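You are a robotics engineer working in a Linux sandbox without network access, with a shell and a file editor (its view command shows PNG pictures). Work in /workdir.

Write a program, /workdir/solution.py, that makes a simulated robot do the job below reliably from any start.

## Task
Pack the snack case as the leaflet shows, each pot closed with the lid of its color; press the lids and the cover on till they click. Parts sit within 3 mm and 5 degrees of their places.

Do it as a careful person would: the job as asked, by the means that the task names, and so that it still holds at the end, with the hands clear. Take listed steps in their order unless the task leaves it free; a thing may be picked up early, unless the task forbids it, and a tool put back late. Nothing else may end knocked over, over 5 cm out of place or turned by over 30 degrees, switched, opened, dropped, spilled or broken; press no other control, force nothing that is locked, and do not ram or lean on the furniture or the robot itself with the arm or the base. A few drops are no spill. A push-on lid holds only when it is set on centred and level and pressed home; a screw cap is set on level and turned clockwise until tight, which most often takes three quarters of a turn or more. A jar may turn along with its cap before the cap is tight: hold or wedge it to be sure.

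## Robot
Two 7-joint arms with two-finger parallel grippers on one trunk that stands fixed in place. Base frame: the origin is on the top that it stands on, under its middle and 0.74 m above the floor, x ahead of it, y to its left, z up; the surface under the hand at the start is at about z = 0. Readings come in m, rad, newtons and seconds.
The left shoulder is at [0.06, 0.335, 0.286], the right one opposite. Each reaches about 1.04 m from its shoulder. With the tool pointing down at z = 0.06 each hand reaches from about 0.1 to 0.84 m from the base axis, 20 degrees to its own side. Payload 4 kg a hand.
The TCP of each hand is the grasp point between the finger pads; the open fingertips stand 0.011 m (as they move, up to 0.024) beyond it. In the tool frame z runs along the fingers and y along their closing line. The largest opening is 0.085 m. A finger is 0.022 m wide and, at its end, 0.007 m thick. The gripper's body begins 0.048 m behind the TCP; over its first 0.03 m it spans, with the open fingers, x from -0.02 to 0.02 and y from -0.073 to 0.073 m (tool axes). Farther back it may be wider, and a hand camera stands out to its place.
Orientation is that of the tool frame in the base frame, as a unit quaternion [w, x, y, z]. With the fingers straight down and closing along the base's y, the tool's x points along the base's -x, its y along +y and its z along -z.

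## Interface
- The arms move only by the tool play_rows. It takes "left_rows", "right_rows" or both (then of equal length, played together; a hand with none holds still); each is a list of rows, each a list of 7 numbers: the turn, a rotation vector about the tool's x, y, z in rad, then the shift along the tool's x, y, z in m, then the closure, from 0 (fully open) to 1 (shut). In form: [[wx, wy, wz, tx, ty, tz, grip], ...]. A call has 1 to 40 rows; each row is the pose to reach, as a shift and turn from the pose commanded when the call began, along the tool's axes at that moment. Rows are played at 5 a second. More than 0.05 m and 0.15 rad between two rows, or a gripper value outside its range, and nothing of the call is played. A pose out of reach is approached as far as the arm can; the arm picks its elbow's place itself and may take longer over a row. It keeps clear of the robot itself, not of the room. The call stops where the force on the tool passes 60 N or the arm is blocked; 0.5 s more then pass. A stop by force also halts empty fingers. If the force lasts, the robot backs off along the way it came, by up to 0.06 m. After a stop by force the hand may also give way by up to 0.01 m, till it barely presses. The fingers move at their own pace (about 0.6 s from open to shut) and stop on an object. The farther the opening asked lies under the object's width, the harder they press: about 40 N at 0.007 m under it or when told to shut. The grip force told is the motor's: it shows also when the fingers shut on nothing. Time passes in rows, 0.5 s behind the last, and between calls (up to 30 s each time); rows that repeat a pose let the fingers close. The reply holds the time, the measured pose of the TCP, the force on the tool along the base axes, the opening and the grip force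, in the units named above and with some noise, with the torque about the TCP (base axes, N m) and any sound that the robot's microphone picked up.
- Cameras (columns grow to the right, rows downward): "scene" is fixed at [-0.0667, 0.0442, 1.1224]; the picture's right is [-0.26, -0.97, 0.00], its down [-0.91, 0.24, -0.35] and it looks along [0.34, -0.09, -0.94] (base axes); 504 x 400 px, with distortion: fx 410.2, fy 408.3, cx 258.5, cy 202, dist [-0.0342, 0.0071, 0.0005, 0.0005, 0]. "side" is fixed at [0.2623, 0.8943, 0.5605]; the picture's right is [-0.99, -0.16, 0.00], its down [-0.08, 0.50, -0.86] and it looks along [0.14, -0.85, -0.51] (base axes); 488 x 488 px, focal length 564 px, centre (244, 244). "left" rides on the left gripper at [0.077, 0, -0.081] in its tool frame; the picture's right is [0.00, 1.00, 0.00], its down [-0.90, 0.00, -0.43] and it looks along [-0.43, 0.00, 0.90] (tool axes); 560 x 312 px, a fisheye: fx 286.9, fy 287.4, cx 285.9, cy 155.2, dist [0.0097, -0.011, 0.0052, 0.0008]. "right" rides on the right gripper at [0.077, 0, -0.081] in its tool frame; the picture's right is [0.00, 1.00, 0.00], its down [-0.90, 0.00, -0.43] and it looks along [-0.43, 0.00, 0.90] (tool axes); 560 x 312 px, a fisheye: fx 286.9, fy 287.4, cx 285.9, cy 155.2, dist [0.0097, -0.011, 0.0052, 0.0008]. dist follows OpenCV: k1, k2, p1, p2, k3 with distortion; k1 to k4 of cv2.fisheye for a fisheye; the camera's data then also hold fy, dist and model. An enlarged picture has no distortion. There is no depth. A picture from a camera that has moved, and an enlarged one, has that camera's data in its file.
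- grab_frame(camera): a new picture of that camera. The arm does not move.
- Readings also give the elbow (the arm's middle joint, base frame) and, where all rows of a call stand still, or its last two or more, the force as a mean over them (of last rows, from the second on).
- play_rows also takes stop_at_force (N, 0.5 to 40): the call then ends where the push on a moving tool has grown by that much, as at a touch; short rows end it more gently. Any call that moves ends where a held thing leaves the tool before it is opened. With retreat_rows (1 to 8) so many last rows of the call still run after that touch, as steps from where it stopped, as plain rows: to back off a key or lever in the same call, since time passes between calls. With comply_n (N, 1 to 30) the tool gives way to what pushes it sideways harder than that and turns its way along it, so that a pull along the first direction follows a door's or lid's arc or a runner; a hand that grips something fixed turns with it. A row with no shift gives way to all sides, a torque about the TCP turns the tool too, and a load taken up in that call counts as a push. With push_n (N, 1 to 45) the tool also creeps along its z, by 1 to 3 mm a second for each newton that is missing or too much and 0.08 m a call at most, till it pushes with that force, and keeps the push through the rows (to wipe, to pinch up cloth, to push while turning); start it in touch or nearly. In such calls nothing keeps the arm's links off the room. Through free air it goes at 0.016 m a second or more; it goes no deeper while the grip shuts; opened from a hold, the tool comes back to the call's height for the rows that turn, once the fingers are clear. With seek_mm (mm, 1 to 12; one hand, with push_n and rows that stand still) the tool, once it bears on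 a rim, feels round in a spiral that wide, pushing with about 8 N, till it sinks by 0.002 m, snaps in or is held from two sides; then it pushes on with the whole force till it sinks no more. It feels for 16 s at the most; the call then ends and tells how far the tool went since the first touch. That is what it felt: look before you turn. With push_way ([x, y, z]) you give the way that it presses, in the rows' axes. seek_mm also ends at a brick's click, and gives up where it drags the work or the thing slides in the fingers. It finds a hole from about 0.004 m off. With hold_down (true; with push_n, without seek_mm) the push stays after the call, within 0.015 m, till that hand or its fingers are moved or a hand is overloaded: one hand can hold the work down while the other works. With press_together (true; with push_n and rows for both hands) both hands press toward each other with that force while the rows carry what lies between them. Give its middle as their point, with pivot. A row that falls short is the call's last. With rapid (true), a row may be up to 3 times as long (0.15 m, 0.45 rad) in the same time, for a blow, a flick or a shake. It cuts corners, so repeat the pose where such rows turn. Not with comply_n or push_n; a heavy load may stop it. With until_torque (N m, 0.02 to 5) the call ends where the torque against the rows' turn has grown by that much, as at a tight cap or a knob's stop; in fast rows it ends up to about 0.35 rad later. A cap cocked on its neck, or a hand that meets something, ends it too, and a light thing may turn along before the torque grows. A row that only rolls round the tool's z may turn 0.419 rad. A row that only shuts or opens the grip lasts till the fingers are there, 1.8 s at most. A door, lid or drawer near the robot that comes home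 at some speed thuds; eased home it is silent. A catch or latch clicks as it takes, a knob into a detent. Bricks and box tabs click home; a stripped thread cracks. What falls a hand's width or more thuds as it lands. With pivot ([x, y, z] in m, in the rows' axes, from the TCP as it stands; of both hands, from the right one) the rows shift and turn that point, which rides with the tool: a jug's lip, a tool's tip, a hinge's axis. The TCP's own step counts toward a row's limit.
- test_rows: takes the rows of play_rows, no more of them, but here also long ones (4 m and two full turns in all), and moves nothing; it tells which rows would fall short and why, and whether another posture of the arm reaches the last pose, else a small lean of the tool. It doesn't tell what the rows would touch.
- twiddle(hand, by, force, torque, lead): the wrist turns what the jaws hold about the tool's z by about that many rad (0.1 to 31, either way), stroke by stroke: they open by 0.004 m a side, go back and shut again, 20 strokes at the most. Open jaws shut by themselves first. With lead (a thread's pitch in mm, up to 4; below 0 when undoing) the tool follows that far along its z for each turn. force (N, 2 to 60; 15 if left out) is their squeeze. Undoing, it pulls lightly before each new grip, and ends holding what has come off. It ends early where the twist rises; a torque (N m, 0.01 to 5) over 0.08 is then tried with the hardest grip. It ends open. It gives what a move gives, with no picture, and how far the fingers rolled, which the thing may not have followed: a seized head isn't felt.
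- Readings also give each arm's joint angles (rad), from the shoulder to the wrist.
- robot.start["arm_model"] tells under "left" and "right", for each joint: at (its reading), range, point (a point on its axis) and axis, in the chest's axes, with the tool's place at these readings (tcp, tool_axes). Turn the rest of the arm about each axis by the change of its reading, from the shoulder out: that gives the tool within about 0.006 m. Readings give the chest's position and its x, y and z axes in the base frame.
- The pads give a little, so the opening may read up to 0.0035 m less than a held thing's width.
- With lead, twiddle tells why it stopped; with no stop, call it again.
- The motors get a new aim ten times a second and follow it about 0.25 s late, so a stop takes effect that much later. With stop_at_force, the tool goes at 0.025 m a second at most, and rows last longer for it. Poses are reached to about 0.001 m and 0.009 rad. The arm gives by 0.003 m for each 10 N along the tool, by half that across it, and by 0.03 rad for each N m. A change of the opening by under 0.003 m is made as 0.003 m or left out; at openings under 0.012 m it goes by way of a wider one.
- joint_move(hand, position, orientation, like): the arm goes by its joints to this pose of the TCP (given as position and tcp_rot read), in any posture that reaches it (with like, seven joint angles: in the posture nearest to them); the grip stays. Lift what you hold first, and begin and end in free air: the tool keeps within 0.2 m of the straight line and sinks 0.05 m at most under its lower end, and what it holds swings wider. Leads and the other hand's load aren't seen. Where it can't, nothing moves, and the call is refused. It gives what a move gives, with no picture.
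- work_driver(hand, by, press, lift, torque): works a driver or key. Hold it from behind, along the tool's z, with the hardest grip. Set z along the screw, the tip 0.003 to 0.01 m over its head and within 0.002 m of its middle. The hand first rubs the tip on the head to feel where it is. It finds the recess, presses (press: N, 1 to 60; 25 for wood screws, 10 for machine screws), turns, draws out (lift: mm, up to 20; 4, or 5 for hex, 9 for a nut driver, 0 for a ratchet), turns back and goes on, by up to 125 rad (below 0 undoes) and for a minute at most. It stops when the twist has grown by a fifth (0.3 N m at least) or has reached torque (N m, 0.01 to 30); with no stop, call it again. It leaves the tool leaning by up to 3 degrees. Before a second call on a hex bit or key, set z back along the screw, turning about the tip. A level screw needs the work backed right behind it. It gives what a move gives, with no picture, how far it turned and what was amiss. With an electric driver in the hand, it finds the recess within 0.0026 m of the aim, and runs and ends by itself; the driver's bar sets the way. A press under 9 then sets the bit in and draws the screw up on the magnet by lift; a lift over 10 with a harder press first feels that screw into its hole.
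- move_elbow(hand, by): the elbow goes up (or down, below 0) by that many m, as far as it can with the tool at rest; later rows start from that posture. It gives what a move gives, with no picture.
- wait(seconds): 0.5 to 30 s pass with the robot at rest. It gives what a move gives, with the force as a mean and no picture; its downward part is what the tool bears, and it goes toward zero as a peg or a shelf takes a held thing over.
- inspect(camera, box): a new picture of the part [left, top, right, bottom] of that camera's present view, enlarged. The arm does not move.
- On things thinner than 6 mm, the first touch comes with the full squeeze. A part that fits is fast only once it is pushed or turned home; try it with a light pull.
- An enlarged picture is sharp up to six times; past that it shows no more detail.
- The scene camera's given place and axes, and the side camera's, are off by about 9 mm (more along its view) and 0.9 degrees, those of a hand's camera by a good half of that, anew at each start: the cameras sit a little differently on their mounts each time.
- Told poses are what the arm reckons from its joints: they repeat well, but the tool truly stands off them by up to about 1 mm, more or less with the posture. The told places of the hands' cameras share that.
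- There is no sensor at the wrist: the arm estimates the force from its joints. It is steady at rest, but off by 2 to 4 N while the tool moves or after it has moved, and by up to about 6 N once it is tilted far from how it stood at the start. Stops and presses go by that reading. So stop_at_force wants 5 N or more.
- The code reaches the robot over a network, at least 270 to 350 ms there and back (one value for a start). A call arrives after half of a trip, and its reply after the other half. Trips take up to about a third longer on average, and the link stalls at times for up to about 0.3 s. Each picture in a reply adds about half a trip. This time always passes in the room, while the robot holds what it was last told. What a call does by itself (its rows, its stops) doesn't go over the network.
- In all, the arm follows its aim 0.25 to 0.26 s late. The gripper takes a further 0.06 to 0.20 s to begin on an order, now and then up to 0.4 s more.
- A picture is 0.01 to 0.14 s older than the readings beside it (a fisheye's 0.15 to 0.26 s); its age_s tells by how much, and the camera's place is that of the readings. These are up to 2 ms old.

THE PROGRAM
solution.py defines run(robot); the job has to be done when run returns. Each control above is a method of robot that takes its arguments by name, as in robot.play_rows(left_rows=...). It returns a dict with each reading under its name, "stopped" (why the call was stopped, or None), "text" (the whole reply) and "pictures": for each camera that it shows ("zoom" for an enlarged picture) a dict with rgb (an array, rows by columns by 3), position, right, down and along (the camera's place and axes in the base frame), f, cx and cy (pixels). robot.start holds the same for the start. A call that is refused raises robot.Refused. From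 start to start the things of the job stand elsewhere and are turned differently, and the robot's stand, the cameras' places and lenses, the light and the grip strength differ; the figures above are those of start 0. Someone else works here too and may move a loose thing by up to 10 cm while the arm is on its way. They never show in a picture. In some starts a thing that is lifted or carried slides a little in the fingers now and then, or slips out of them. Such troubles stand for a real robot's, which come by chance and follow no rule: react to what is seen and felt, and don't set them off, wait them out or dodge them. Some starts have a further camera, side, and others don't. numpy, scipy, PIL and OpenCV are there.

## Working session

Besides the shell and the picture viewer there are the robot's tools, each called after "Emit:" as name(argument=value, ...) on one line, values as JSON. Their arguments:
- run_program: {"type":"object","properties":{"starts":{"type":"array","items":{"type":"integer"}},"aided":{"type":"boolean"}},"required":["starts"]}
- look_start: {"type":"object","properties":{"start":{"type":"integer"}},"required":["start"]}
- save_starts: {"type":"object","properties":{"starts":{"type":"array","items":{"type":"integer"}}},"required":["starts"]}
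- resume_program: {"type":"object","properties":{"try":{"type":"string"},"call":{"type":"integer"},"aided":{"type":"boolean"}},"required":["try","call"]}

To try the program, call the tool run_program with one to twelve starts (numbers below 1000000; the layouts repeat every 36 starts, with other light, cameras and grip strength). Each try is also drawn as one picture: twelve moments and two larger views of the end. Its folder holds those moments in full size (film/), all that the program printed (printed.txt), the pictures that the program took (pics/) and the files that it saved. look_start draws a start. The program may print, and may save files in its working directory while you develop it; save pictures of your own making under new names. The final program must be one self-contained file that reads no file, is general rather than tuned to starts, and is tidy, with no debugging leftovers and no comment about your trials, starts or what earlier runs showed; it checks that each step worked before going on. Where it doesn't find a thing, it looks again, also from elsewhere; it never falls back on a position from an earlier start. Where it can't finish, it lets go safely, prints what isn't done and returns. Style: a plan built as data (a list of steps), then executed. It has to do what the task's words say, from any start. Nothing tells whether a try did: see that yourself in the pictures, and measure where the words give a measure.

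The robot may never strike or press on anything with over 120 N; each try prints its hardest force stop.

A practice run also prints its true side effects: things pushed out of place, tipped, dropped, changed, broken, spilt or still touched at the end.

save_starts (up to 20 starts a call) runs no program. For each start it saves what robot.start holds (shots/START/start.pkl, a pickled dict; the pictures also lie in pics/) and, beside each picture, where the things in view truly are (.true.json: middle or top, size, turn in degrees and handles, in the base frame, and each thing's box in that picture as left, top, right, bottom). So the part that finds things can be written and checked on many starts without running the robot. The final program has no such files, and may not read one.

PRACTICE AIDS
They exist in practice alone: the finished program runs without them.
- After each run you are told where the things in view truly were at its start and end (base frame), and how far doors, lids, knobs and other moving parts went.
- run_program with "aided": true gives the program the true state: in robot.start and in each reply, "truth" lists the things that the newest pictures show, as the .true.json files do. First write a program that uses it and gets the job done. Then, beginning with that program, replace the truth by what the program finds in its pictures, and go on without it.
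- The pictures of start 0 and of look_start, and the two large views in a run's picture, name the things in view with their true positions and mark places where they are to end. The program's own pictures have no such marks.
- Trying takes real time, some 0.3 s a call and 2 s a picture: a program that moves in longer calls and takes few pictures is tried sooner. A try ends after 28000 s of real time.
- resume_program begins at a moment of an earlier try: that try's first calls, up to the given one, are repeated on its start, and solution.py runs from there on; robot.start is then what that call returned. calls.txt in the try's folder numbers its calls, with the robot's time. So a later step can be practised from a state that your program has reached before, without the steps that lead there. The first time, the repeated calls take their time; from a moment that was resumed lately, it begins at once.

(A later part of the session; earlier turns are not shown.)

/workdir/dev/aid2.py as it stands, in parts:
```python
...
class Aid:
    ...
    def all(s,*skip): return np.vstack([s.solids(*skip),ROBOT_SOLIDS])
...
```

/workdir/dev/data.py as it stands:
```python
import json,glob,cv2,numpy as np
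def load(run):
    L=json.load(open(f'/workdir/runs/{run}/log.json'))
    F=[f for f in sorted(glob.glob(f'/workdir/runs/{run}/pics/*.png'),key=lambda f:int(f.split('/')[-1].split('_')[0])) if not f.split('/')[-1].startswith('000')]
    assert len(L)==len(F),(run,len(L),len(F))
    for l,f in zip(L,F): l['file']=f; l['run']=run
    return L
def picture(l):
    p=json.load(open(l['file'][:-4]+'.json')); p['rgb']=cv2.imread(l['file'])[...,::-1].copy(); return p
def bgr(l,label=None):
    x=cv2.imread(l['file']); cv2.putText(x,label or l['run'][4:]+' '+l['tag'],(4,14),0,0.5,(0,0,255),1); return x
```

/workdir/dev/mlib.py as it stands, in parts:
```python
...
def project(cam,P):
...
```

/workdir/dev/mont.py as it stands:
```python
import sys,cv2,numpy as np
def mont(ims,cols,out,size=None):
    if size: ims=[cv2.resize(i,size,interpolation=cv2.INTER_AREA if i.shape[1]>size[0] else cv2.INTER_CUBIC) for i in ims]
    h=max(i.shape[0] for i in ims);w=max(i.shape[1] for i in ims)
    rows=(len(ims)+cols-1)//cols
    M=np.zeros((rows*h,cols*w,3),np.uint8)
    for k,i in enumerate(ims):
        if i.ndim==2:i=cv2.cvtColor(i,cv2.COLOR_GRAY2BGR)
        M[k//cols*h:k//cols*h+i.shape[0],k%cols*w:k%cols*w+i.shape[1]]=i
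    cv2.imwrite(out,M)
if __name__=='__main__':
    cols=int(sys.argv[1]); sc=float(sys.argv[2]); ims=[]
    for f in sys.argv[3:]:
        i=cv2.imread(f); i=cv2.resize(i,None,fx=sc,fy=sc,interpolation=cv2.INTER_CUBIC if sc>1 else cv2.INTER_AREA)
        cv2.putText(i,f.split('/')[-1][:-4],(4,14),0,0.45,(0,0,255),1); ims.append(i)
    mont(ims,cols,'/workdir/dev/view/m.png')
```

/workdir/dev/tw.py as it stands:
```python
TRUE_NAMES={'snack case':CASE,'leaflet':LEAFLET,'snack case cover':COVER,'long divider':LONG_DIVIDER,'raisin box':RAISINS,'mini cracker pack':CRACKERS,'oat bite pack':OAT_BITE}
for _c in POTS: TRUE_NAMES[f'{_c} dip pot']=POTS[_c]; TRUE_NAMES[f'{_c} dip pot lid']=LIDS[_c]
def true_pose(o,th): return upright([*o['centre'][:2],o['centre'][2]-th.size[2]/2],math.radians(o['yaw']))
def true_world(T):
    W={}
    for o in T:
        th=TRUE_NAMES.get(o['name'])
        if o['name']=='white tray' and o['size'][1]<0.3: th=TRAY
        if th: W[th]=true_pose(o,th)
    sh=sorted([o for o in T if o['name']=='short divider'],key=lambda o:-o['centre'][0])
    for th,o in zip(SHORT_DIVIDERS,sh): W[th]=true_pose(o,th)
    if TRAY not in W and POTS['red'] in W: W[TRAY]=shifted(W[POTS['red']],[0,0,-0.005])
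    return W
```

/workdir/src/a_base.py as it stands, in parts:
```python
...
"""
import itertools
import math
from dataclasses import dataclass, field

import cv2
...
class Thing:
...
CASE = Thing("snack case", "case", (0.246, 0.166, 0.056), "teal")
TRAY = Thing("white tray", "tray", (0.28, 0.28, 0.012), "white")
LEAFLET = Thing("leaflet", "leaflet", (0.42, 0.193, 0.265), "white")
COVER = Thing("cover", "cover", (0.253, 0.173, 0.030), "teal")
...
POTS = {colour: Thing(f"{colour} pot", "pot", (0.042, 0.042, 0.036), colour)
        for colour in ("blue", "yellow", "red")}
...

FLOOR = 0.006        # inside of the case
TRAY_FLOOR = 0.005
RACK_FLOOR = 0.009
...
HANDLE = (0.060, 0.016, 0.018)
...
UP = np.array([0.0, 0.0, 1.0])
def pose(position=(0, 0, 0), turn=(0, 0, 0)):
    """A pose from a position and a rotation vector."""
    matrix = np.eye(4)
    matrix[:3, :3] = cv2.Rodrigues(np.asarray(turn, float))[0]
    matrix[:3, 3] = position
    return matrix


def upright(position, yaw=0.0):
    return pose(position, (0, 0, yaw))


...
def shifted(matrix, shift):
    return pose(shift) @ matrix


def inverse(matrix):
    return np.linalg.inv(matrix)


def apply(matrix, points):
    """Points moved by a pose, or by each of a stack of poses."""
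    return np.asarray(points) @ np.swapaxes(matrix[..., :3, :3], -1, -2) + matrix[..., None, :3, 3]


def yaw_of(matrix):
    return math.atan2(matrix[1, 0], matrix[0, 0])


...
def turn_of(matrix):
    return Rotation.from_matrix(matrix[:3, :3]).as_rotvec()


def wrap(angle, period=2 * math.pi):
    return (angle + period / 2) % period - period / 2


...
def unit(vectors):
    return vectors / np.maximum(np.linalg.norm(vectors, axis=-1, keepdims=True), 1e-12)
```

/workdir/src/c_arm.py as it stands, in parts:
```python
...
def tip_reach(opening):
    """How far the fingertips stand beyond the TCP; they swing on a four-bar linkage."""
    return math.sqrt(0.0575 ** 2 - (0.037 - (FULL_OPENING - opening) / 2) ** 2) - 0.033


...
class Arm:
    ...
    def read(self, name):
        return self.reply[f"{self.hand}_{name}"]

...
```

View /workdir/dev/view/m.png

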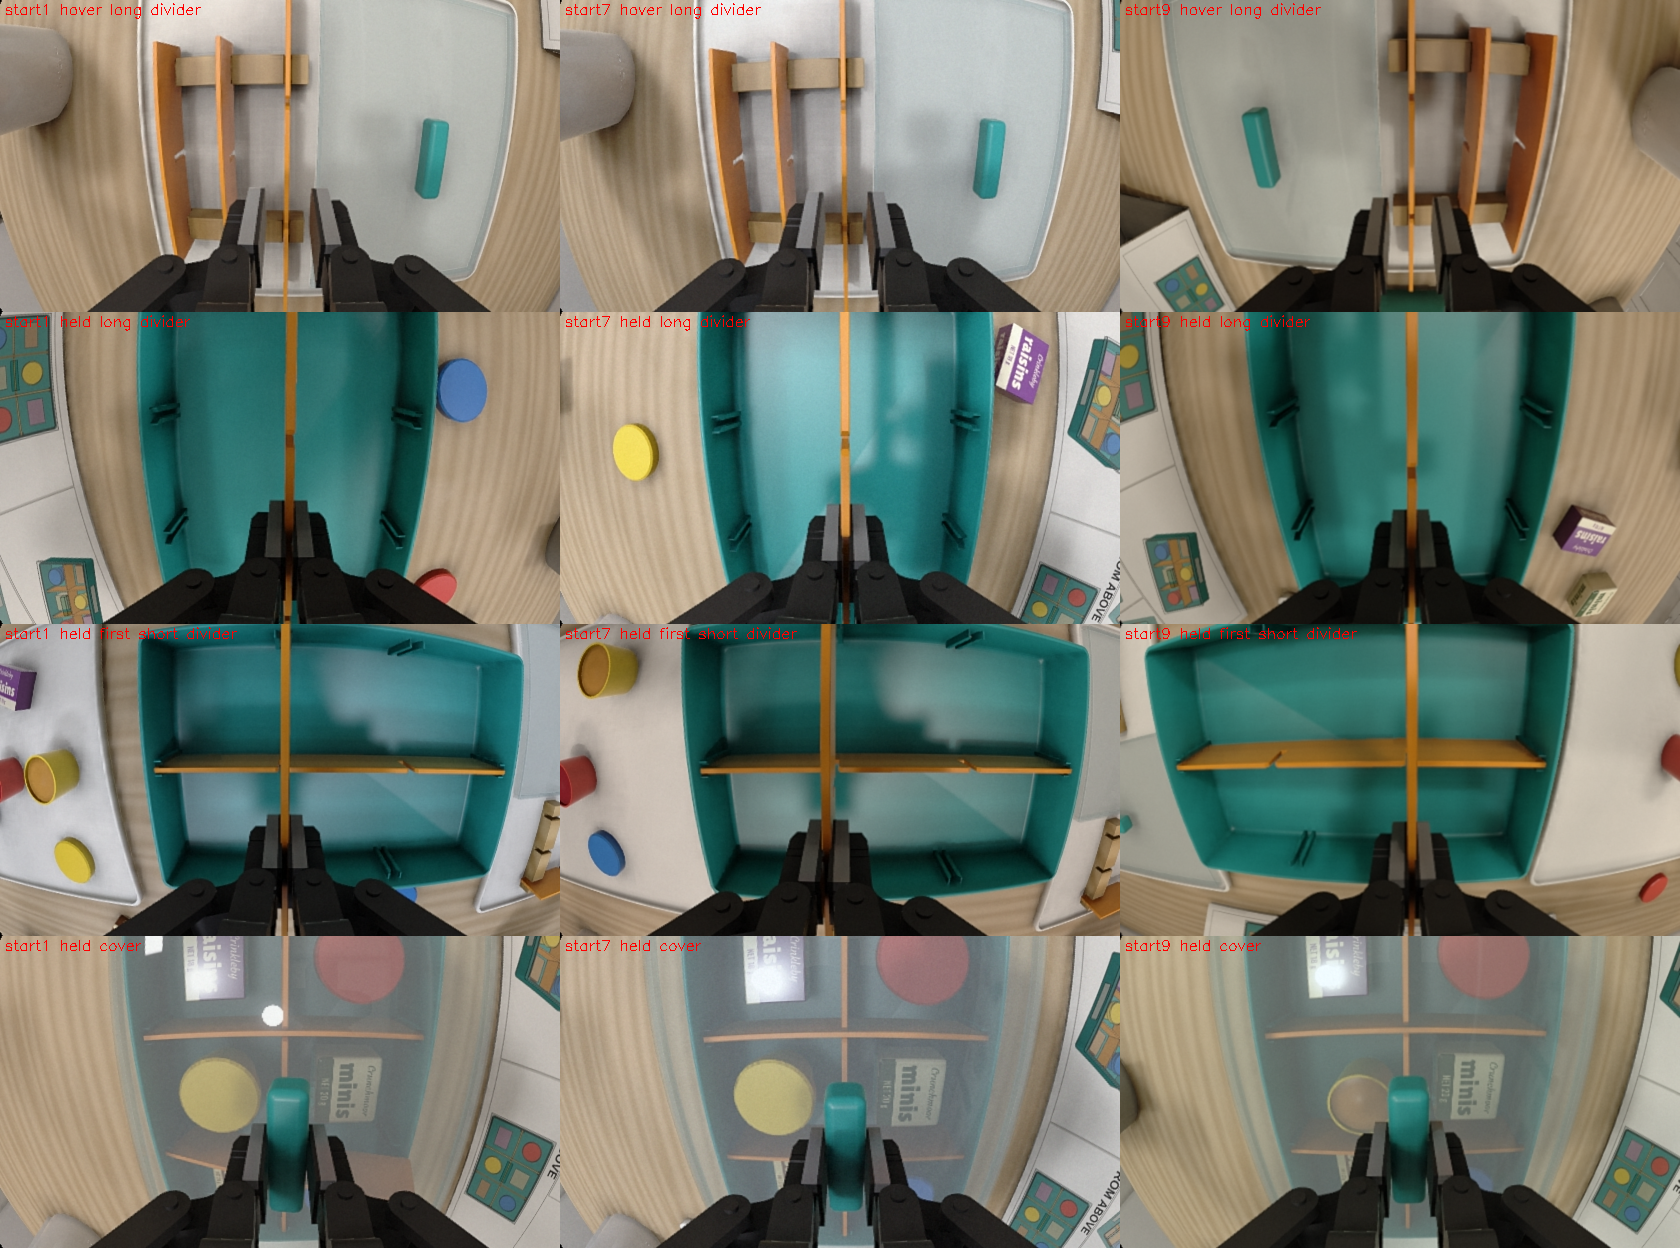

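```bash
cd /workdir && cat > dev/col.py <<'E'
import sys; sys.path.insert(0,'/workdir/dev')
exec(''.join(open(f'/workdir/{f}').read() for f in('src/a_base.py','src/c_arm.py','dev/tw.py')))
from data import *; from mlib import project
import glob,os,pickle
runs=sorted(os.path.basename(r) for r in glob.glob('/workdir/runs/01[36]_*'))
S={}
rng=np.random.default_rng(0)
for run in runs:
    L=load(run)
    for l in L:
        if not(l['tag']=='survey' or (l['tag'].startswith('hover') and 'zoom' not in l['tag'])): continue
        p=picture(l); W=true_world(l['truth'])
        def add(name,P):
            uv=project(p,P); ok=(uv[:,0]>20)&(uv[:,0]<540)&(uv[:,1]>3)&(uv[:,1]<175)
            if ok.all(): S.setdefault(name,[]).append((run,l['hand'],l['tag'],p['rgb'][uv[:,1].astype(int),uv[:,0].astype(int)]))
        for th,w in W.items():
            if th.kind in('lid','pack') and w[2,3]<0.0055:
                add(th.name,apply(w,np.c_[rng.uniform(-.3,.3,(60,2))*th.size[:2],np.full(60,th.size[2])]))
            if th.kind=='pot' and w[2,3]<0.0055:
                add(th.name+' dip',apply(w,np.c_[rng.uniform(-.15,.15,(20,2))*th.size[:2],np.full(20,0.03)]))
                d=np.array(p['position'])-w[:3,3]
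                if np.hypot(*d[:2])/d[2]>0.45: add(th.name,w[:3,3]+unit(d*[1,1,0])*0.019+np.outer(rng.uniform(0.012,0.024,20),UP))
            if th.kind=='divider' and w[2,3]>0.008:
                d=inverse(w)@[*p['position'],1]
                if abs(d[1])/d[2]>0.25: add('divider',apply(w,np.c_[rng.uniform(-.05,.05,30),np.zeros(30),np.full(30,0.028)]))
            if th is CASE and l['tag']=='survey': add('case',apply(w,np.c_[rng.uniform(-.45,.45,(100,2))*th.size[:2],np.full(100,0.05)]))
            if th is TRAY and l['tag']=='survey': add('tray',apply(w,np.c_[rng.uniform(-.3,.3,(100,2))*th.size[:2],np.full(100,0.005)]))
        if l['tag']=='survey': add('wood',np.c_[rng.uniform(.3,.45,60),rng.uniform(.6,.68,60)*(1 if l['hand']=='left' else -1),np.zeros(60)])
pickle.dump(S,open('/tmp/col.pkl','wb'))
E
python3 dev/col.py && python3 - <<'E'
import pickle,numpy as np,cv2
S=pickle.load(open('/tmp/col.pkl','rb'))
from sys import path; path.insert(0,'/workdir/dev')
from mont import mont
ims=[]
for k in sorted(S):
    c=np.vstack([s[3] for s in S[k]]).astype(np.float32)/255
    h=cv2.cvtColor(c[None],cv2.COLOR_RGB2HSV)[0]
    im=np.full((200,400,3),255,np.uint8)
    for x in range(0,360,30): im[:,int(x*400/360)]=220; cv2.putText(im,str(x-60),(int(x*400/360),195),0,0.3,(0,0,0))
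    for y in (0.25,.5,.75): im[int(200-y*200)]=220
    for (H,s,v),rgb in zip(h,c): cv2.circle(im,(int((H+60)%360*400/360),int(199-s*199)),1,tuple(int(255*x) for x in rgb[::-1]),-1)
    cv2.putText(im,f'{k} {len(S[k])}',(230,14),0,0.45,(0,0,0)); cv2.rectangle(im,(0,0),(399,199),(0,0,0)); ims.append(im)
mont(ims,4,'/workdir/dev/view/m.png')
for k in('wood','tray'):
    print(k,[ (s[0][9:],s[1][0],np.median(s[3],0).astype(int).tolist()) for s in S[k]][::2][:24])
E
```

```text
wood [('1', 'l', [164, 148, 127]), ('10', 'l', [216, 182, 147]), ('11', 'l', [133, 113, 86]), ('3', 'l', [169, 147, 116]), ('4', 'l', [163, 145, 110]), ('5', 'l', [164, 141, 107]), ('6', 'l', [197, 172, 136]), ('7', 'l', [170, 145, 116]), ('8', 'l', [144, 124, 99]), ('9', 'l', [166, 141, 107]), ('1', 'l', [164, 148, 128]), ('12', 'l', [174, 150, 114]), ('13', 'l', [156, 132, 102]), ('3', 'l', [169, 148, 117]), ('4', 'l', [151, 142, 106]), ('6', 'l', [195, 170, 134]), ('7', 'l', [170, 144, 116]), ('9', 'l', [166, 141, 108])]Traceback (most recent call last):
  File "<stdin>", line 16, in <module>
KeyError: 'tray'
```

View /workdir/dev/view/m.png

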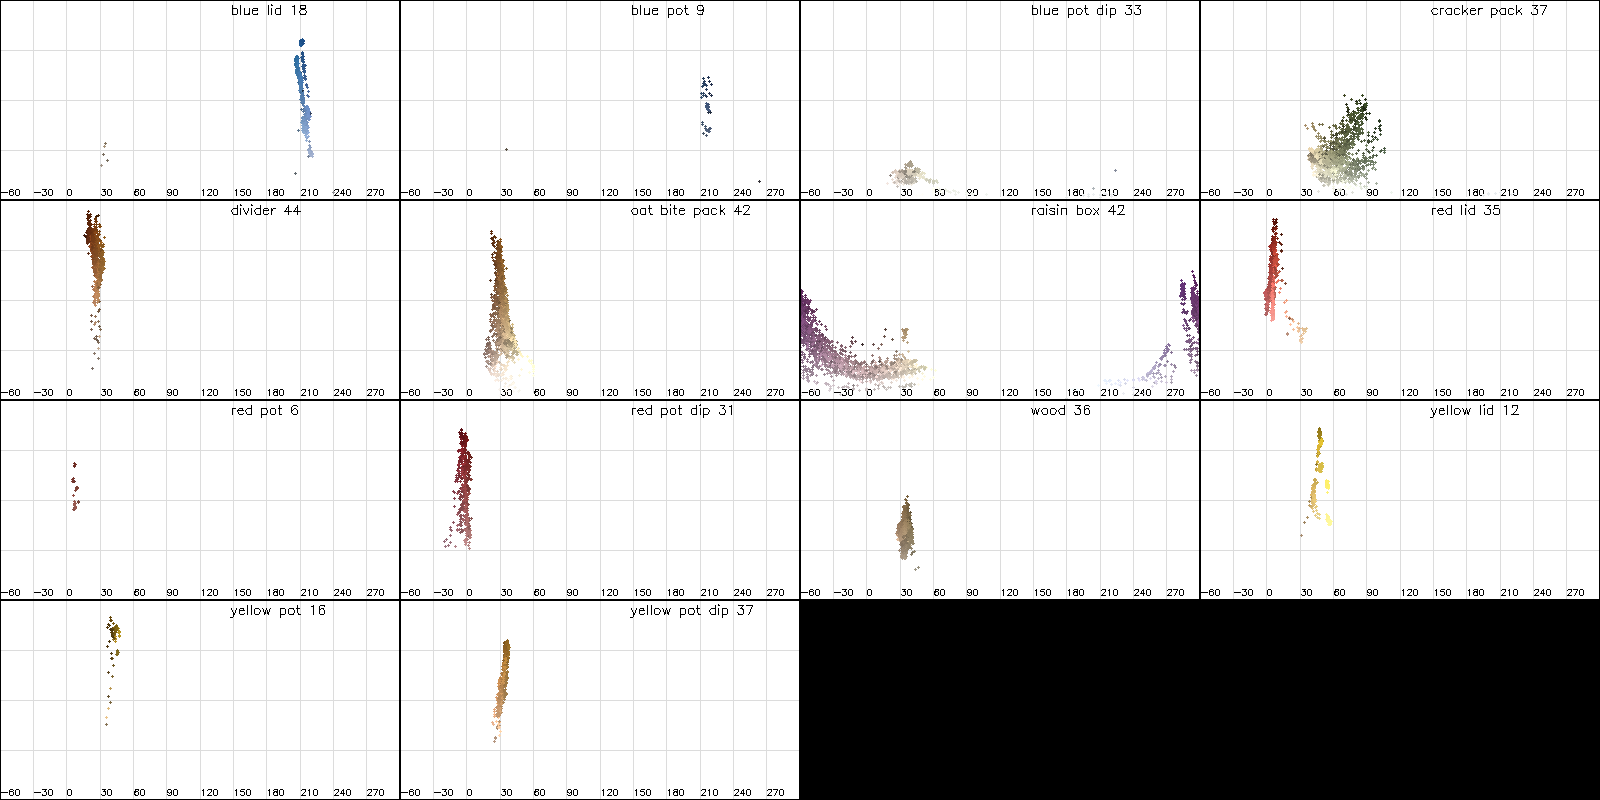

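```bash
cd /workdir && python3 - <<'E'
import sys; sys.path.insert(0,'dev')
from data import *
import glob,os
for run in sorted(os.path.basename(r) for r in glob.glob('/workdir/runs/01[36]_*')):
  L=load(run); o=run
  for hand in('left','right'):
    V=[];Wt=[]
    for l in L:
        if l.get('hand')!=hand or 'zoom' in l['tag']: continue
        c=picture(l)['rgb'].astype(np.float32)/255; h=cv2.cvtColor(c,cv2.COLOR_RGB2HSV)
        m=(h[...,0]>20)&(h[...,0]<55)&(h[...,1]>0.2)&(h[...,1]<0.5)&(h[...,2]>0.3)
        if m.mean()>0.1: w=np.median(c[m],0); V.append([w[0]/w[1],w[2]/w[1],w[1]])
        m=(h[...,1]<0.2)&(h[...,2]>0.55)
        if m.mean()>0.15: w=np.median(c[m],0); Wt.append([w[0]/w[1],w[2]/w[1],w[1]])
    V=np.array(V); o+=f' | {hand[0]} wood {np.round(np.median(V,0),2)} sd {np.round(V.std(0),2)} white {np.round(np.median(Wt,0),2)}'
  print(o)
E
```

```text
013_start1 | l wood [1.12 0.85 0.54] sd [0.01 0.01 0.04] white [1.01 1.01 0.68] | r wood [1.15 0.81 0.58] sd [0.01 0.01 0.05] white [1.02 0.96 0.72]
013_start10 | l wood [1.18 0.81 0.63] sd [0.01 0.01 0.06] white [1.06 0.95 0.79] | r wood [1.2  0.81 0.62] sd [0.01 0.01 0.05] white [1.06 0.95 0.78]
013_start11 | l wood [1.16 0.78 0.47] sd [0.01 0.01 0.03] white [1.04 0.93 0.65] | r wood [1.17 0.77 0.64] sd [0.01 0.01 0.04] white [1.05 0.91 0.81]
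013_start3 | l wood [1.14 0.8  0.6 ] sd [0.01 0.01 0.04] white [1.   0.94 0.74] | r wood [1.16 0.8  0.74] sd [0.01 0.01 0.07] white [1.04 0.93 0.87]
013_start4 | l wood [1.12 0.76 0.5 ] sd [0.01 0.02 0.05] white [0.99 0.93 0.65] | r wood [1.19 0.76 0.55] sd [0.01 0.01 0.04] white [1.07 0.91 0.72]
013_start5 | l wood [1.16 0.76 0.53] sd [0.01 0.01 0.04] white [1.03 0.91 0.65] | r wood [1.14 0.77 0.62] sd [0.01 0.01 0.06] white [1.03 0.91 0.75]
013_start6 | l wood [1.15 0.78 0.62] sd [0.01 0.01 0.05] white [1.02 0.93 0.77] | r wood [1.15 0.77 0.63] sd [0.01 0.01 0.06] white [1.04 0.9  0.76]
013_start7 | l wood [1.18 0.8  0.49] sd [0.01 0.01 0.06] white [1.06 0.95 0.68] | r wood [1.12 0.84 0.59] sd [0.01 0.01 0.07] white [1.   0.99 0.76]
013_start8 | l wood [1.15 0.8  0.51] sd [0.01 0.01 0.04] white [1.03 0.95 0.69] | r wood [1.18 0.8  0.56] sd [0.01 0.01 0.05] white [1.06 0.94 0.73]
013_start9 | l wood [1.17 0.77 0.54] sd [0.01 0.01 0.04] white [1.04 0.92 0.68] | r wood [1.12 0.79 0.59] sd [0.01 0.01 0.04] white [1.   0.94 0.77]
016_start1 | l wood [1.12 0.85 0.51] sd [0.01 0.01 0.04] white [1.   1.01 0.66] | r wood [1.15 0.81 0.57] sd [0.01 0.01 0.04] white [1.03 0.96 0.72]
016_start12 | l wood [1.16 0.77 0.52] sd [0.01 0.02 0.06] white [1.03 0.92 0.67] | r wood [1.17 0.76 0.53] sd [0.01 0.01 0.04] white [1.04 0.92 0.69]
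016_start13 | l wood [1.17 0.78 0.48] sd [0.01 0.01 0.04] white [1.05 0.93 0.67] | r wood [1.15 0.78 0.57] sd [0.01 0.01 0.05] white [1.03 0.92 0.7 ]
016_start3 | l wood [1.14 0.8  0.59] sd [0.01 0.01 0.06] white [1.01 0.94 0.75] | r wood [1.16 0.8  0.73] sd [0.01 0.01 0.06] white [1.03 0.94 0.88]
016_start4 | l wood [1.12 0.77 0.5 ] sd [0.01 0.02 0.05] white [1.   0.92 0.7 ] | r wood [1.19 0.76 0.55] sd [0.01 0.01 0.06] white [1.07 0.9  0.68]
016_start6 | l wood [1.15 0.78 0.62] sd [0.01 0.01 0.05] white [1.02 0.92 0.77] | r wood [1.15 0.77 0.64] sd [0.01 0.01 0.05] white [1.04 0.9  0.82]
016_start7 | l wood [1.18 0.8  0.5 ] sd [0.01 0.01 0.06] white [1.06 0.95 0.68] | r wood [1.12 0.84 0.58] sd [0.01 0.01 0.07] white [1.   0.99 0.74]
016_start9 | l wood [1.17 0.77 0.53] sd [0.01 0.01 0.03] white [1.05 0.92 0.7 ] | r wood [1.12 0.79 0.58] sd [0.01 0.01 0.05] white [1.   0.94 0.78]
```

```bash
cd /workdir && python3 - <<'E'
import sys; sys.path.insert(0,'dev')
from data import *
from mont import mont
ims=[]
L=load('016_start7')
for t in('hover red pot zoom','held red pot zoom','hover yellow lid zoom','held yellow lid zoom','hover oat bite pack zoom','held cracker pack zoom','done oat bite pack zoom','done blue lid zoom'):
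    ims+=[bgr(l) for l in L if l['tag']==t][:1]
mont(ims,4,'dev/view/m.png',(400,400))
E
```

```text
(no output)
```

View /workdir/dev/view/m.png

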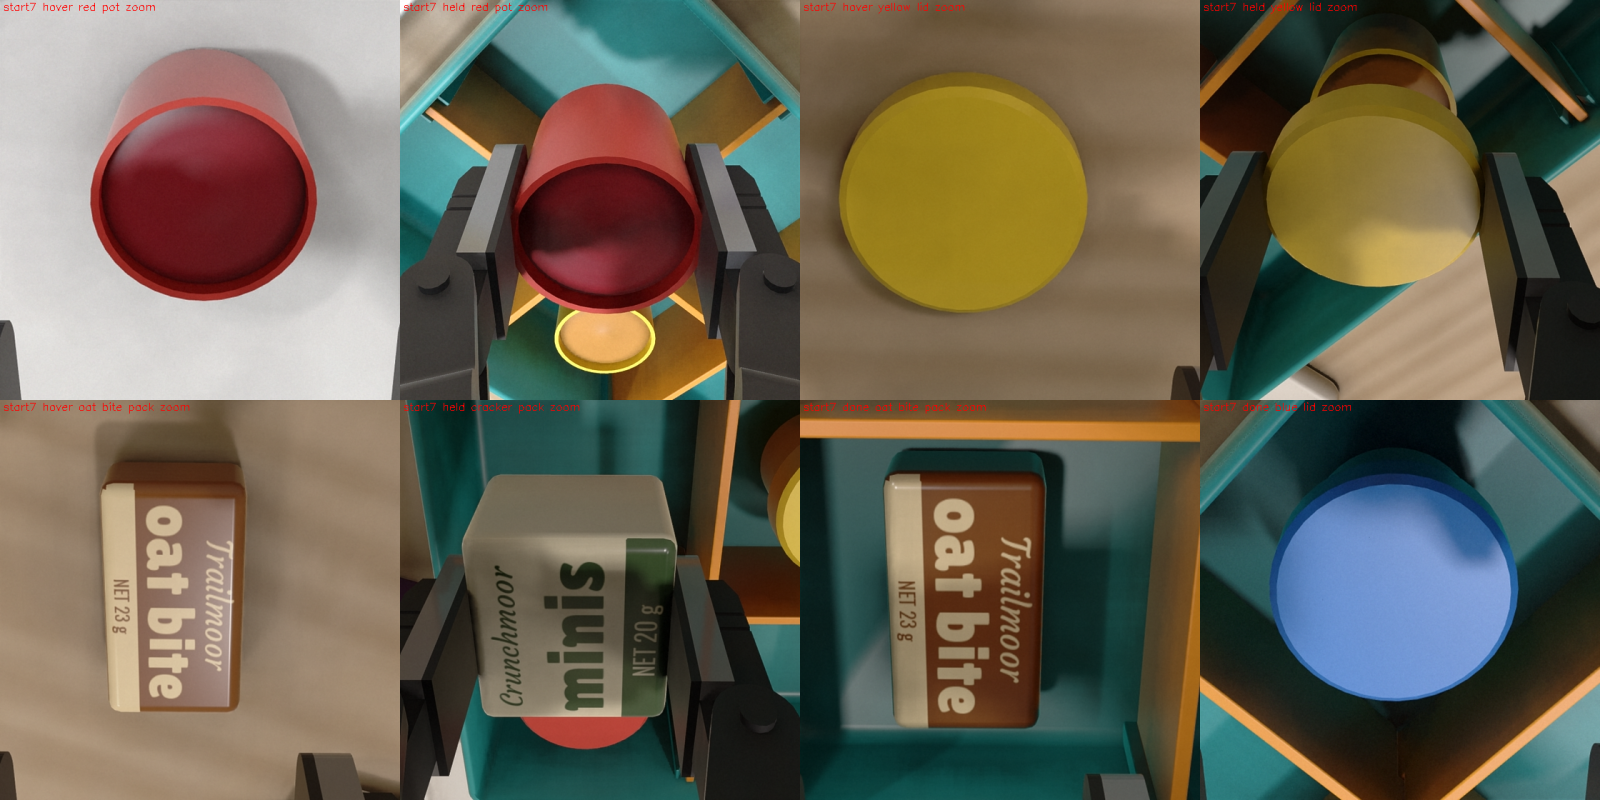

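```bash
cd /workdir && python3 - <<'E'
s=open('src/a_base.py').read()
s=s.replace('import itertools\nimport math\nfrom dataclasses import dataclass, field\n','import functools\nimport itertools\nimport math\nfrom dataclasses import dataclass\n')
s=s.replace('TRAY = Thing("white tray", "tray", (0.28, 0.28, 0.012), "white")\n','TRAYS = [Thing("snack tray", "tray", (0.28, 0.28, 0.012), "white"),\n         Thing("divider tray", "tray", (0.28, 0.32, 0.012), "white")]\n')
open('src/a_base.py','w').write(s)
s=open('dev/tw.py').read()
s=s.replace("if o['name']=='white tray' and o['size'][1]<0.3: th=TRAY","if o['name']=='white tray':\n            th=TRAYS[o['size'][1]>0.3]; W[th]=upright([*o['centre'][:2],0],math.radians(o['yaw'])); continue")
s=s.replace("TRUE_NAMES={","TRAY=TRAYS[0]\nTRUE_NAMES={",1)
s=s.replace("    if TRAY not in W and POTS['red'] in W: W[TRAY]=shifted(W[POTS['red']],[0,0,-0.005])\n","")
open('dev/tw.py','w').write(s)
E
cat > src/b_vision.py <<'E'
# ---------------------------------------------------------------------------------
# Pictures
# ---------------------------------------------------------------------------------

# hue and its half range in degrees, least saturation
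COLOURS = {"teal": (176, 20, 0.20), "orange": (27, 12, 0.50), "red": (0, 14, 0.30),
           "yellow": (51, 11, 0.36), "blue": (215, 17, 0.20), "purple": (285, 30, 0.18),
           "brown": (23, 9, 0.42), "green": (100, 36, 0.12)}
WHITE_LEVEL = 0.72


def ramp(values, edge, width):
    """Rises from 0 to 1 around an edge."""
    return np.clip((values - edge) / width + 0.5, 0, 1)


def likeness(rgb, colour):
    """How much each pixel of a white-balanced picture is of a colour, from 0 to 1."""
    hue, saturation, value = np.moveaxis(cv2.cvtColor(rgb, cv2.COLOR_RGB2HSV), -1, 0)
    if colour == "white":
        return ramp(-saturation, -0.13, 0.06) * ramp(value, 0.42, 0.15)
    middle, half_range, least = COLOURS[colour]
    return (ramp(-np.abs(wrap(hue - middle, 360)), -half_range, half_range / 2)
            * ramp(saturation, least, 0.12) * ramp(value, 0.11, 0.06))


def white_balance(pictures):
    """The gains that make the pale, bright things in a camera's pictures white."""
    pixels = np.vstack([picture["rgb"][::3, ::3].reshape(-1, 3) for picture in pictures]) / 255
    paleness = pixels.min(1) / np.maximum(pixels.max(1), 1e-3)
    bright = pixels.min(1) > np.quantile(pixels.min(1), 0.8)
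    return WHITE_LEVEL / np.median(pixels[bright & (paleness >= np.median(paleness[bright]))], axis=0)


class View:
    """A hand camera's picture, with the blocks (pose, half sizes) that stood in its sight."""

    def __init__(self, picture, mount, gains, blocks):
        axes = np.transpose([picture[key] for key in ("right", "down", "along", "position")])
        self.camera = np.vstack([axes, [0, 0, 0, 1]]) @ mount
        self.focal = np.array([picture["f"], picture.get("fy", picture["f"])])
        self.centre = np.array([picture["cx"], picture["cy"]]) - 0.5
        self.fisheye = picture["dist"] if picture.get("model") == "fisheye" else None
        self.rgb = np.float32(np.minimum(picture["rgb"] * gains / 255, 1))
        self.blocks = blocks

    @property
    def eye(self):
        return self.camera[:3, 3]

    def project(self, points):
        rays = (points - self.eye) @ self.camera[:3, :3]
        if self.fisheye is None:
            return rays[..., :2] / np.maximum(rays[..., 2:], 1e-6) * self.focal + self.centre
        angle = np.minimum(np.arctan2(np.linalg.norm(rays[..., :2], axis=-1), rays[..., 2]), 1.4)
        radius = angle * np.polyval([*self.fisheye[::-1], 1], angle ** 2)
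        return unit(rays[..., :2]) * radius[..., None] * self.focal + self.centre

    def colours(self, points):
        """The colours at which a grid of points is seen."""
        return cv2.remap(self.rgb, np.float32(self.project(points)), None, cv2.INTER_LINEAR,
                         borderMode=cv2.BORDER_REPLICATE)

    def sees(self, points, blocks=()):
        """Which points lie in the picture with no block before them."""
        pixels = self.project(points)
        seen = np.all((pixels > 4) & (pixels < np.array(self.rgb.shape[1::-1]) - 5), axis=-1)
        for where, half in [*self.blocks, *blocks]:
            eye = (self.eye - where[:3, 3]) @ where[:3, :3]
            rays = (points[seen] - self.eye) @ where[:3, :3] + 1e-12
            sides = np.array([(-half - eye) / rays, (half - eye) / rays])
            enter, leave = sides.min(0).max(-1), sides.max(0).min(-1)
            seen[seen] = (enter > leave) | (leave < 0) | (enter > 0.985)
        return seen


def finger_blocks(tool, opening):
    """The fingers and their links."""
    inner, tip = opening / 2, tip_reach(opening)
    blocks = []
    for side in (-1, 1):
        blocks += [(pose((0, side * (inner + 0.0075), tip - 0.019)), (0.012, 0.008, 0.02)),
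                   (pose((0, side * (inner + 0.019), tip - 0.042)), (0.016, 0.019, 0.012)),
                   (pose((0, side * (inner / 2 + 0.036), tip / 2 - 0.068)), (0.021, 0.03, 0.024))]
    return [(tool @ where, np.array(half)) for where, half in blocks]


def parts_of(thing):
    """The boxes that a thing is made of: the middle and the half sizes of each."""
    half_x, half_y, half_z = np.array(thing.size) / 2
    if thing.kind in ("case", "tray"):
        wall = WALL / 2 if thing.kind == "case" else WALL
        return [part for side in (-1, 1) for part in (
            ((0, side * (half_y - wall), half_z), (half_x, wall, half_z)),
            ((side * (half_x - wall), 0, half_z), (wall, half_y, half_z)))]
    if thing.kind == "cover":
        return [((0, 0, 2 * half_z - HANDLE[2] / 2), np.array(HANDLE) / 2)]
    return [((0, 0, half_z), (half_x, half_y, half_z))]


def blocks_of(thing, where):
    """What hides other things; the cover is clear but for its handle."""
    if thing.kind == "leaflet":
        return [(where @ pose((0, 0, thing.size[2] / 2), (math.atan2(*thing.size[:0:-1]), 0, 0)),
                 np.array([thing.size[0], math.hypot(*thing.size[1:]), 0.004]) / 2)]
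    if thing.kind in ("pot", "lid"):
        half = np.array(thing.size) / 2 * (0.93, 0.4, 1)
        return [(where @ upright((0, 0, half[2]), turn), half) for turn in np.arange(4) * math.pi / 4]
    return [(where @ pose(middle), np.array(half) + 0.0005) for middle, half in parts_of(thing)]


# ---------------------------------------------------------------------------------
# Outlines
# ---------------------------------------------------------------------------------

# Round things by their sections (radius, height), and the inner edges of their rims.
SECTIONS = {"pot": [(0, 0), (0.0195, 0), (0.021, 0.036), (0, 0.036)],
            "lid": [(0, 0), (0.0245, 0), (0.0245, 0.0098), (0.0233, 0.011), (0, 0.011)]}
INNER_RIMS = {"pot": (0.0194, 0.036, 1), "lid": (0.0215, 0, -1)}
ROUNDINGS = {"pack": 0.0025, "cover": 0.003, "case": 0.001, "tray": 0.002}


def box_edges(where, half, rounding):
    """Points along a box's edges, each with its tangent and the normals of its two faces."""
    for axis, *signs in itertools.product(range(3), (-1, 1), (-1, 1)):
        tangent, *normals = np.roll(np.eye(3), -axis, axis=0) * np.array([1, *signs])[:, None]
        span = half[axis] - 2 * rounding
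        count = int(np.clip(span / 0.0015, 1, 30))
        for share in (2 * np.arange(count) + 1) / count - 1:
            point = sum(normals) * (half - rounding) + share * span * tangent
            yield [apply(where, [point])[0], *(np.array([tangent, *normals]) @ where[:3, :3].T)]


@functools.lru_cache(maxsize=None)
def edges_of(thing):
    """Points on a thing's edges, their tangents, and the normals of the faces that meet there."""
    edges = []
    if thing.kind in SECTIONS:
        section = np.array([(radius, 0, height) for radius, height in SECTIONS[thing.kind]])
        normals = unit(np.cross((0, 1, 0), np.diff(section, axis=0)))
        radius, height, facing = INNER_RIMS[thing.kind]
        corners = [*zip(section[1:-1], normals[:-1], normals[1:]), ((radius, 0, height), facing * UP, facing * UP)]
        for (point, one, other), turn in itertools.product(corners, np.arange(48) * math.pi / 24):
            edges.append(apply(upright((0, 0, 0), turn), [point, (0, 1, 0), one, other]))
    elif thing.kind in ("leaflet", "cover"):
        edges = list(box_edges(*blocks_of(thing, np.eye(4))[0][:1],
                               np.array(HANDLE) / 2 if thing.kind == "cover" else blocks_of(thing, np.eye(4))[0][1],
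                               ROUNDINGS.get(thing.kind, 0)))
    else:
        half = np.array(thing.size) / 2
        edges = list(box_edges(pose(UP * half[2]), half, ROUNDINGS.get(thing.kind, 0)))
    return np.swapaxes(edges, 0, 1)


def outline(thing, where, eye):
    """The edge points that face the eye, their tangents and outward ways, and which are on the contour."""
    points, *ways = edges_of(thing)
    points = apply(where, points)
    tangents, one, other = np.array(ways) @ where[:3, :3].T
    rays = unit(points - eye)
    facing = np.array([np.sum(normals * rays, axis=1) < 0 for normals in (one, other)])
    contour = facing[0] != facing[1]
    outward = unit(np.cross(tangents, rays))
    outward *= np.where(np.sum(outward * (one + other), axis=1) < 0, -1, 1)[:, None]
    points = points + ROUNDINGS.get(thing.kind, 0) * np.where(contour[:, None], outward, unit(one + other))
    shown = facing.any(0) & (np.abs(np.sum(tangents * rays, axis=1)) < 0.95)
    return points[shown], tangents[shown], outward[shown], contour[shown]


@dataclass
class Trace:
    """The edges that pictures show across the points of an outline."""
    points: np.ndarray
    outward: np.ndarray
    pixel: np.ndarray       # the size of a pixel at each point
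    offsets: np.ndarray     # of the likeliest edges, for each point
    weights: np.ndarray

    def slopes(self, pivot):
        """How far each point moves outward for a shift and a turn about the pivot."""
        return np.c_[self.outward, np.cross(self.points - pivot, self.outward)]

    def match(self, moves, width):
        """The offset of the edge that suits each point once it has moved, and how well."""
        widths = np.maximum(width, self.pixel)[:, None]
        suits = self.weights * np.exp(-0.5 * ((self.offsets - moves[:, None]) / widths) ** 2)
        best = suits.argmax(1)[:, None]
        return np.take_along_axis(self.offsets, best, 1)[:, 0], suits.max(1)

    def certainty(self, suits, width):
        """The weights of matches; neighbours share their errors, so each counts for little."""
        return 0.2 * suits / (0.0002 ** 2 + (self.pixel / 2) ** 2 + (width / 4) ** 2)


def trace(view, thing, where, reach, blocks=()):
    """Look for edges within `reach` of a thing's outline."""
    points, tangents, outward, contour = outline(thing, where, view.eye)
    seen = view.sees(points, blocks)
    if seen.sum() < 6:
        return None
    points, tangents, outward, contour = points[seen], tangents[seen], outward[seen], contour[seen]
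    pixel = np.linalg.norm(points - view.eye, axis=1) / view.focal[0]
    step = np.maximum(pixel, reach / 30)
    count = math.ceil(reach / np.median(step)) + 4
    offsets = step[:, None] * np.arange(-count, count + 1)
    lines = points[:, None] + offsets[..., None] * outward[:, None]
    rgb = sum(view.colours(lines + (tap * pixel[:, None] * tangents)[:, None]) for tap in (-1.5, 0, 1.5)) / 3
    lab = cv2.cvtColor(rgb, cv2.COLOR_RGB2Lab)
    contrast = np.linalg.norm(lab[:, 2:] - lab[:, :-2], axis=-1)
    before, middle, after = contrast[:, 1:-3], contrast[:, 2:-2], contrast[:, 3:-1]
    peak = (middle > before) & (middle >= after)
    offsets = offsets[:, 3:-3] + step[:, None] * (after - before) / np.maximum(2 * (2 * middle - before - after), 1e-6)
    own = likeness(rgb, thing.colour)
    inside, outside = np.maximum(own[:, :-6], own[:, 1:-5]), np.minimum(own[:, 5:-1], own[:, 6:])
    kinship = np.where(contour[:, None], 0.35 + 0.65 * inside * (1 - outside) - 0.25 * outside * (1 - inside), 0.35)
    weights = peak * kinship * middle ** 2 / (middle ** 2 + 5.0 ** 2)
    best = np.argsort(-weights, axis=1)[:, :6]
    return Trace(points, outward, pixel, *(np.take_along_axis(table, best, 1) for table in (offsets, weights)))


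def joined(traces):
    traces = [vars(one).values() for one in traces if one is not None]
    return Trace(*map(np.concatenate, zip(*traces))) if traces else None


# ---------------------------------------------------------------------------------
# Fitting
# ---------------------------------------------------------------------------------


@dataclass
class Sighting:
    where: np.ndarray
    score: float    # the share of the outline that the pictures bear out
    points: int     # of the outline that were in sight


def middle_of(thing, where):
    return apply(where, [UP * thing.size[2] / 2])[0]


def best_on_grid(edges, slopes, reach):
    """The amounts (-1 to 1) of the free motions that bring most points onto an edge."""
    step = max(reach / 9, 0.0008)
    counts = np.minimum(np.abs(slopes).max(0) / step, 9).round().astype(int)
    grid = np.array(list(itertools.product(*[np.arange(-count, count + 1) / max(count, 1) for count in counts])))
    moves = np.arange(-40, 41) * step / 2
    table = np.array([edges.match(np.full(len(slopes), move), step * 0.8)[1] for move in moves])
    places = np.clip(np.rint(grid @ slopes.T / step * 2).astype(int) + 40, 0, 80)
    scores = table[places, np.arange(len(slopes))].mean(1)
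    return grid[np.argmax(scores - 0.005 * np.sum(grid ** 2, axis=1))]


def fit(thing, views, guess, spread, blocks=(), axes=np.eye(3)):
    """Fit a thing's outline to views, shifting and turning it about `axes` by about `spread` at most."""
    spread = np.array(spread, float)
    motions = (np.kron(np.eye(2), axes) * spread)[:, spread > 0]
    pivot = middle_of(thing, guess)
    widest = spread[:3].max() + spread[3:].max() * max(thing.size) / 2
    amounts, where = np.zeros(motions.shape[1]), guess
    for stage, reach in enumerate((widest + 0.002, 0.002 + widest / 5, 0.002)):
        edges = joined(trace(view, thing, where, reach, blocks) for view in views)
        if edges is None:
            return Sighting(guess, 0.0, 0)
        slopes = edges.slopes(middle_of(thing, where)) @ motions
        change = best_on_grid(edges, slopes, reach) if stage == 0 else np.zeros_like(amounts)
        for width in np.array([1.0, 0.8, 0.6, 0.5]) * max(reach / 6, 0.0008):
            offsets, suits = edges.match(slopes @ change, width)
            weighted = slopes.T * edges.certainty(suits, width)
            change = np.linalg.solve(weighted @ slopes + np.eye(len(change)), weighted @ offsets - amounts)
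        amounts = amounts + change
        motion = motions @ amounts
        where = pose(pivot + motion[:3], motion[3:]) @ shifted(guess, -pivot)
    return Sighting(where, float(edges.match(slopes @ change, 0.0006)[1].mean()), len(slopes))


def calibrate(views, case):
    """How a camera really sits on its hand, from its views of the case; the views are put right."""
    told = [view.camera for view in views]
    spread = np.array([0.02, 0.02, 0.1] + [0.005] * 3 + [0.01] * 3)
    amounts, where = np.zeros(9), case
    for width in (0.008, 0.006, 0.004, 0.003, 0.002, 0.0015, 0.001, 0.0007, 0.0007):
        normal, side = np.diag(spread ** -2.0), -amounts / spread ** 2
        for view in views:
            edges = trace(view, CASE, where, 3 * width)
            if edges is not None:
                offsets, suits = edges.match(np.zeros(len(edges.points)), width)
                slopes = np.c_[edges.slopes(where[:3, 3])[:, [0, 1, 5]],
                               -edges.slopes(view.eye) @ np.kron(np.eye(2), view.camera[:3, :3])]
                weighted = slopes.T * edges.certainty(suits ** 2, width)
                normal, side = normal + weighted @ slopes, side + weighted @ offsets
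        amounts = amounts + np.linalg.solve(normal, side)
        where = shifted(case @ upright((0, 0, 0), amounts[2]), (*amounts[:2], 0))
        mount = pose(amounts[3:6], amounts[6:])
        for view, camera in zip(views, told):
            view.camera = camera @ mount
    return mount, where


# ---------------------------------------------------------------------------------
# Finding
# ---------------------------------------------------------------------------------

MAP_STEP = 0.005
MAP = np.stack(np.meshgrid(np.arange(-0.2, 0.75, MAP_STEP), np.arange(-0.8, 0.8, MAP_STEP), [0.0]), -1)[:, :, 0]


def colour_spots(thing, views, blocks, count):
    """The places on the table where the views agree best on a patch of a thing's colour."""
    height = 0.03 if thing.kind in ("case", "divider") else thing.size[2]
    points = MAP + UP * height
    votes, sight = np.zeros(MAP.shape[:2]), np.zeros(MAP.shape[:2])
    for view in views:
        seen = view.sees(points, blocks)
        votes += seen * likeness(view.colours(points), thing.colour)
        sight += seen
    share = votes / np.maximum(sight, 1)
    size = {"cover": 0.025, "divider": 0.1}.get(thing.kind, min(thing.size[:2])) / MAP_STEP
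    patch = ndimage.gaussian_filter(share, size / 3) - 0.5 * ndimage.gaussian_filter(share, size / 1.5)
    peaks = (patch == ndimage.maximum_filter(patch, round(size))) & (patch > 0.015)
    return MAP[peaks][np.argsort(-patch[peaks])[:count]]

E
python3 - <<'E'
s=open('/workdir/src/a_base.py').read()
s=s.replace('FLOOR = 0.006        # inside of the case\n','WALL = 0.003\nFLOOR = 0.006        # inside of the case\n')
open('/workdir/src/a_base.py','w').write(s)
E
cat > dev/vt.py <<'E'
import sys,glob,os,pickle,time; sys.path.insert(0,'/workdir/dev')
exec(''.join(open(f'/workdir/{f}').read() for f in('src/a_base.py','src/b_vision.py','src/c_arm.py','dev/tw.py')))
from data import *; from mont import mont
np.set_printoptions(suppress=True,precision=1,linewidth=200)
RUNS=sorted(os.path.basename(r) for r in glob.glob('/workdir/runs/01[36]_*'))
def mkview(l,mount=np.eye(4),gains=np.ones(3)): return View(picture(l),mount,gains,finger_blocks(np.array(l['tool']),l['w']))
def draw(view,things,blocks=(),sc=1,label=''):
    im=cv2.resize((view.rgb[...,::-1]*255).astype(np.uint8),None,fx=sc,fy=sc,interpolation=cv2.INTER_CUBIC)
    for th,w in things:
        P,t,o,c=outline(th,w,view.eye); seen=view.sees(P,blocks)
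        for uv,s,k in zip((view.project(P)+0.5)*sc-0.5,seen,c):
            if np.abs(uv).max()<3000: cv2.circle(im,(int(uv[0]*16),int(uv[1]*16)),12,((0,255,0) if k else (0,255,255)) if s else (0,0,255),-1,cv2.LINE_AA,4)
    cv2.putText(im,label,(4,14),0,0.5,(0,0,255),1); return im
def err(a,b,period=math.pi): return np.r_[1000*(a[:3,3]-b[:3,3]),np.degrees(wrap(yaw_of(a)-yaw_of(b),period))]
def cal(run):
    L=load(run); out={}
    for h in('left','right'):
        ls=[l for l in L if l.get('hand')==h and l['tag'] in('survey','calib')]
        g=white_balance([picture(l) for l in ls]); V=[mkview(l,gains=g) for l in ls]
        T=true_world([o for l in ls for o in l['truth']])[CASE]
        best=max((fit(CASE,V,upright(p,y),(0.03,0.03,0,0,0,0.15)) for p in colour_spots(CASE,V,(),2) for y in -math.pi/2+np.array([-0.25,0,0.25])),key=lambda s:s.score)
        m,w=calibrate(V,best.where); s=fit(CASE,V,w,(0.003,0.003,0,0,0,0.02))
        per=[err(fit(CASE,[v],w,(0.003,0.003,0.003,0,0,0.02)).where,w) for v,l in zip(V,ls) if l['tag']=='calib']
        print(run,h[0],'coarse',err(best.where,T),round(best.score,2),'mount',1000*m[:3,3],1000*turn_of(m),'case',err(w,T),round(s.score,2),'per-view rms',np.sqrt(np.mean(np.square(per),0)))
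        out[h]=(m,g)
    return out
if __name__=='__main__':
    t=time.time(); pickle.dump({r:cal(r) for r in RUNS},open('/workdir/dev/cal.pkl','wb')); print(time.time()-t)
E
python3 dev/vt.py
```

```text
Traceback (most recent call last):
  File "/workdir/dev/vt.py", line 28, in <module>
    t=time.time(); pickle.dump({r:cal(r) for r in RUNS},open('/workdir/dev/cal.pkl','wb')); print(time.time()-t)
                                  ~~~^^^
  File "/workdir/dev/vt.py", line 21, in cal
    best=max((fit(CASE,V,upright(p,y),(0.03,0.03,0,0,0,0.15)) for p in colour_spots(CASE,V,(),2) for y in -math.pi/2+np.array([-0.25,0,0.25])),key=lambda s:s.score)
  File "/workdir/dev/vt.py", line 21, in <genexpr>
    best=max((fit(CASE,V,upright(p,y),(0.03,0.03,0,0,0,0.15)) for p in colour_spots(CASE,V,(),2) for y in -math.pi/2+np.array([-0.25,0,0.25])),key=lambda s:s.score)
              ~~~^^^^^^^^^^^^^^^^^^^^^^^^^^^^^^^^^^^^^^^^^^^^
  File "<string>", line 419, in fit
  File "<string>", line 380, in joined
ValueError: all the input array dimensions except for the concatenation axis must match exactly, but along dimension 1, the array at index 0 has size 5 and the array at index 1 has size 6
```

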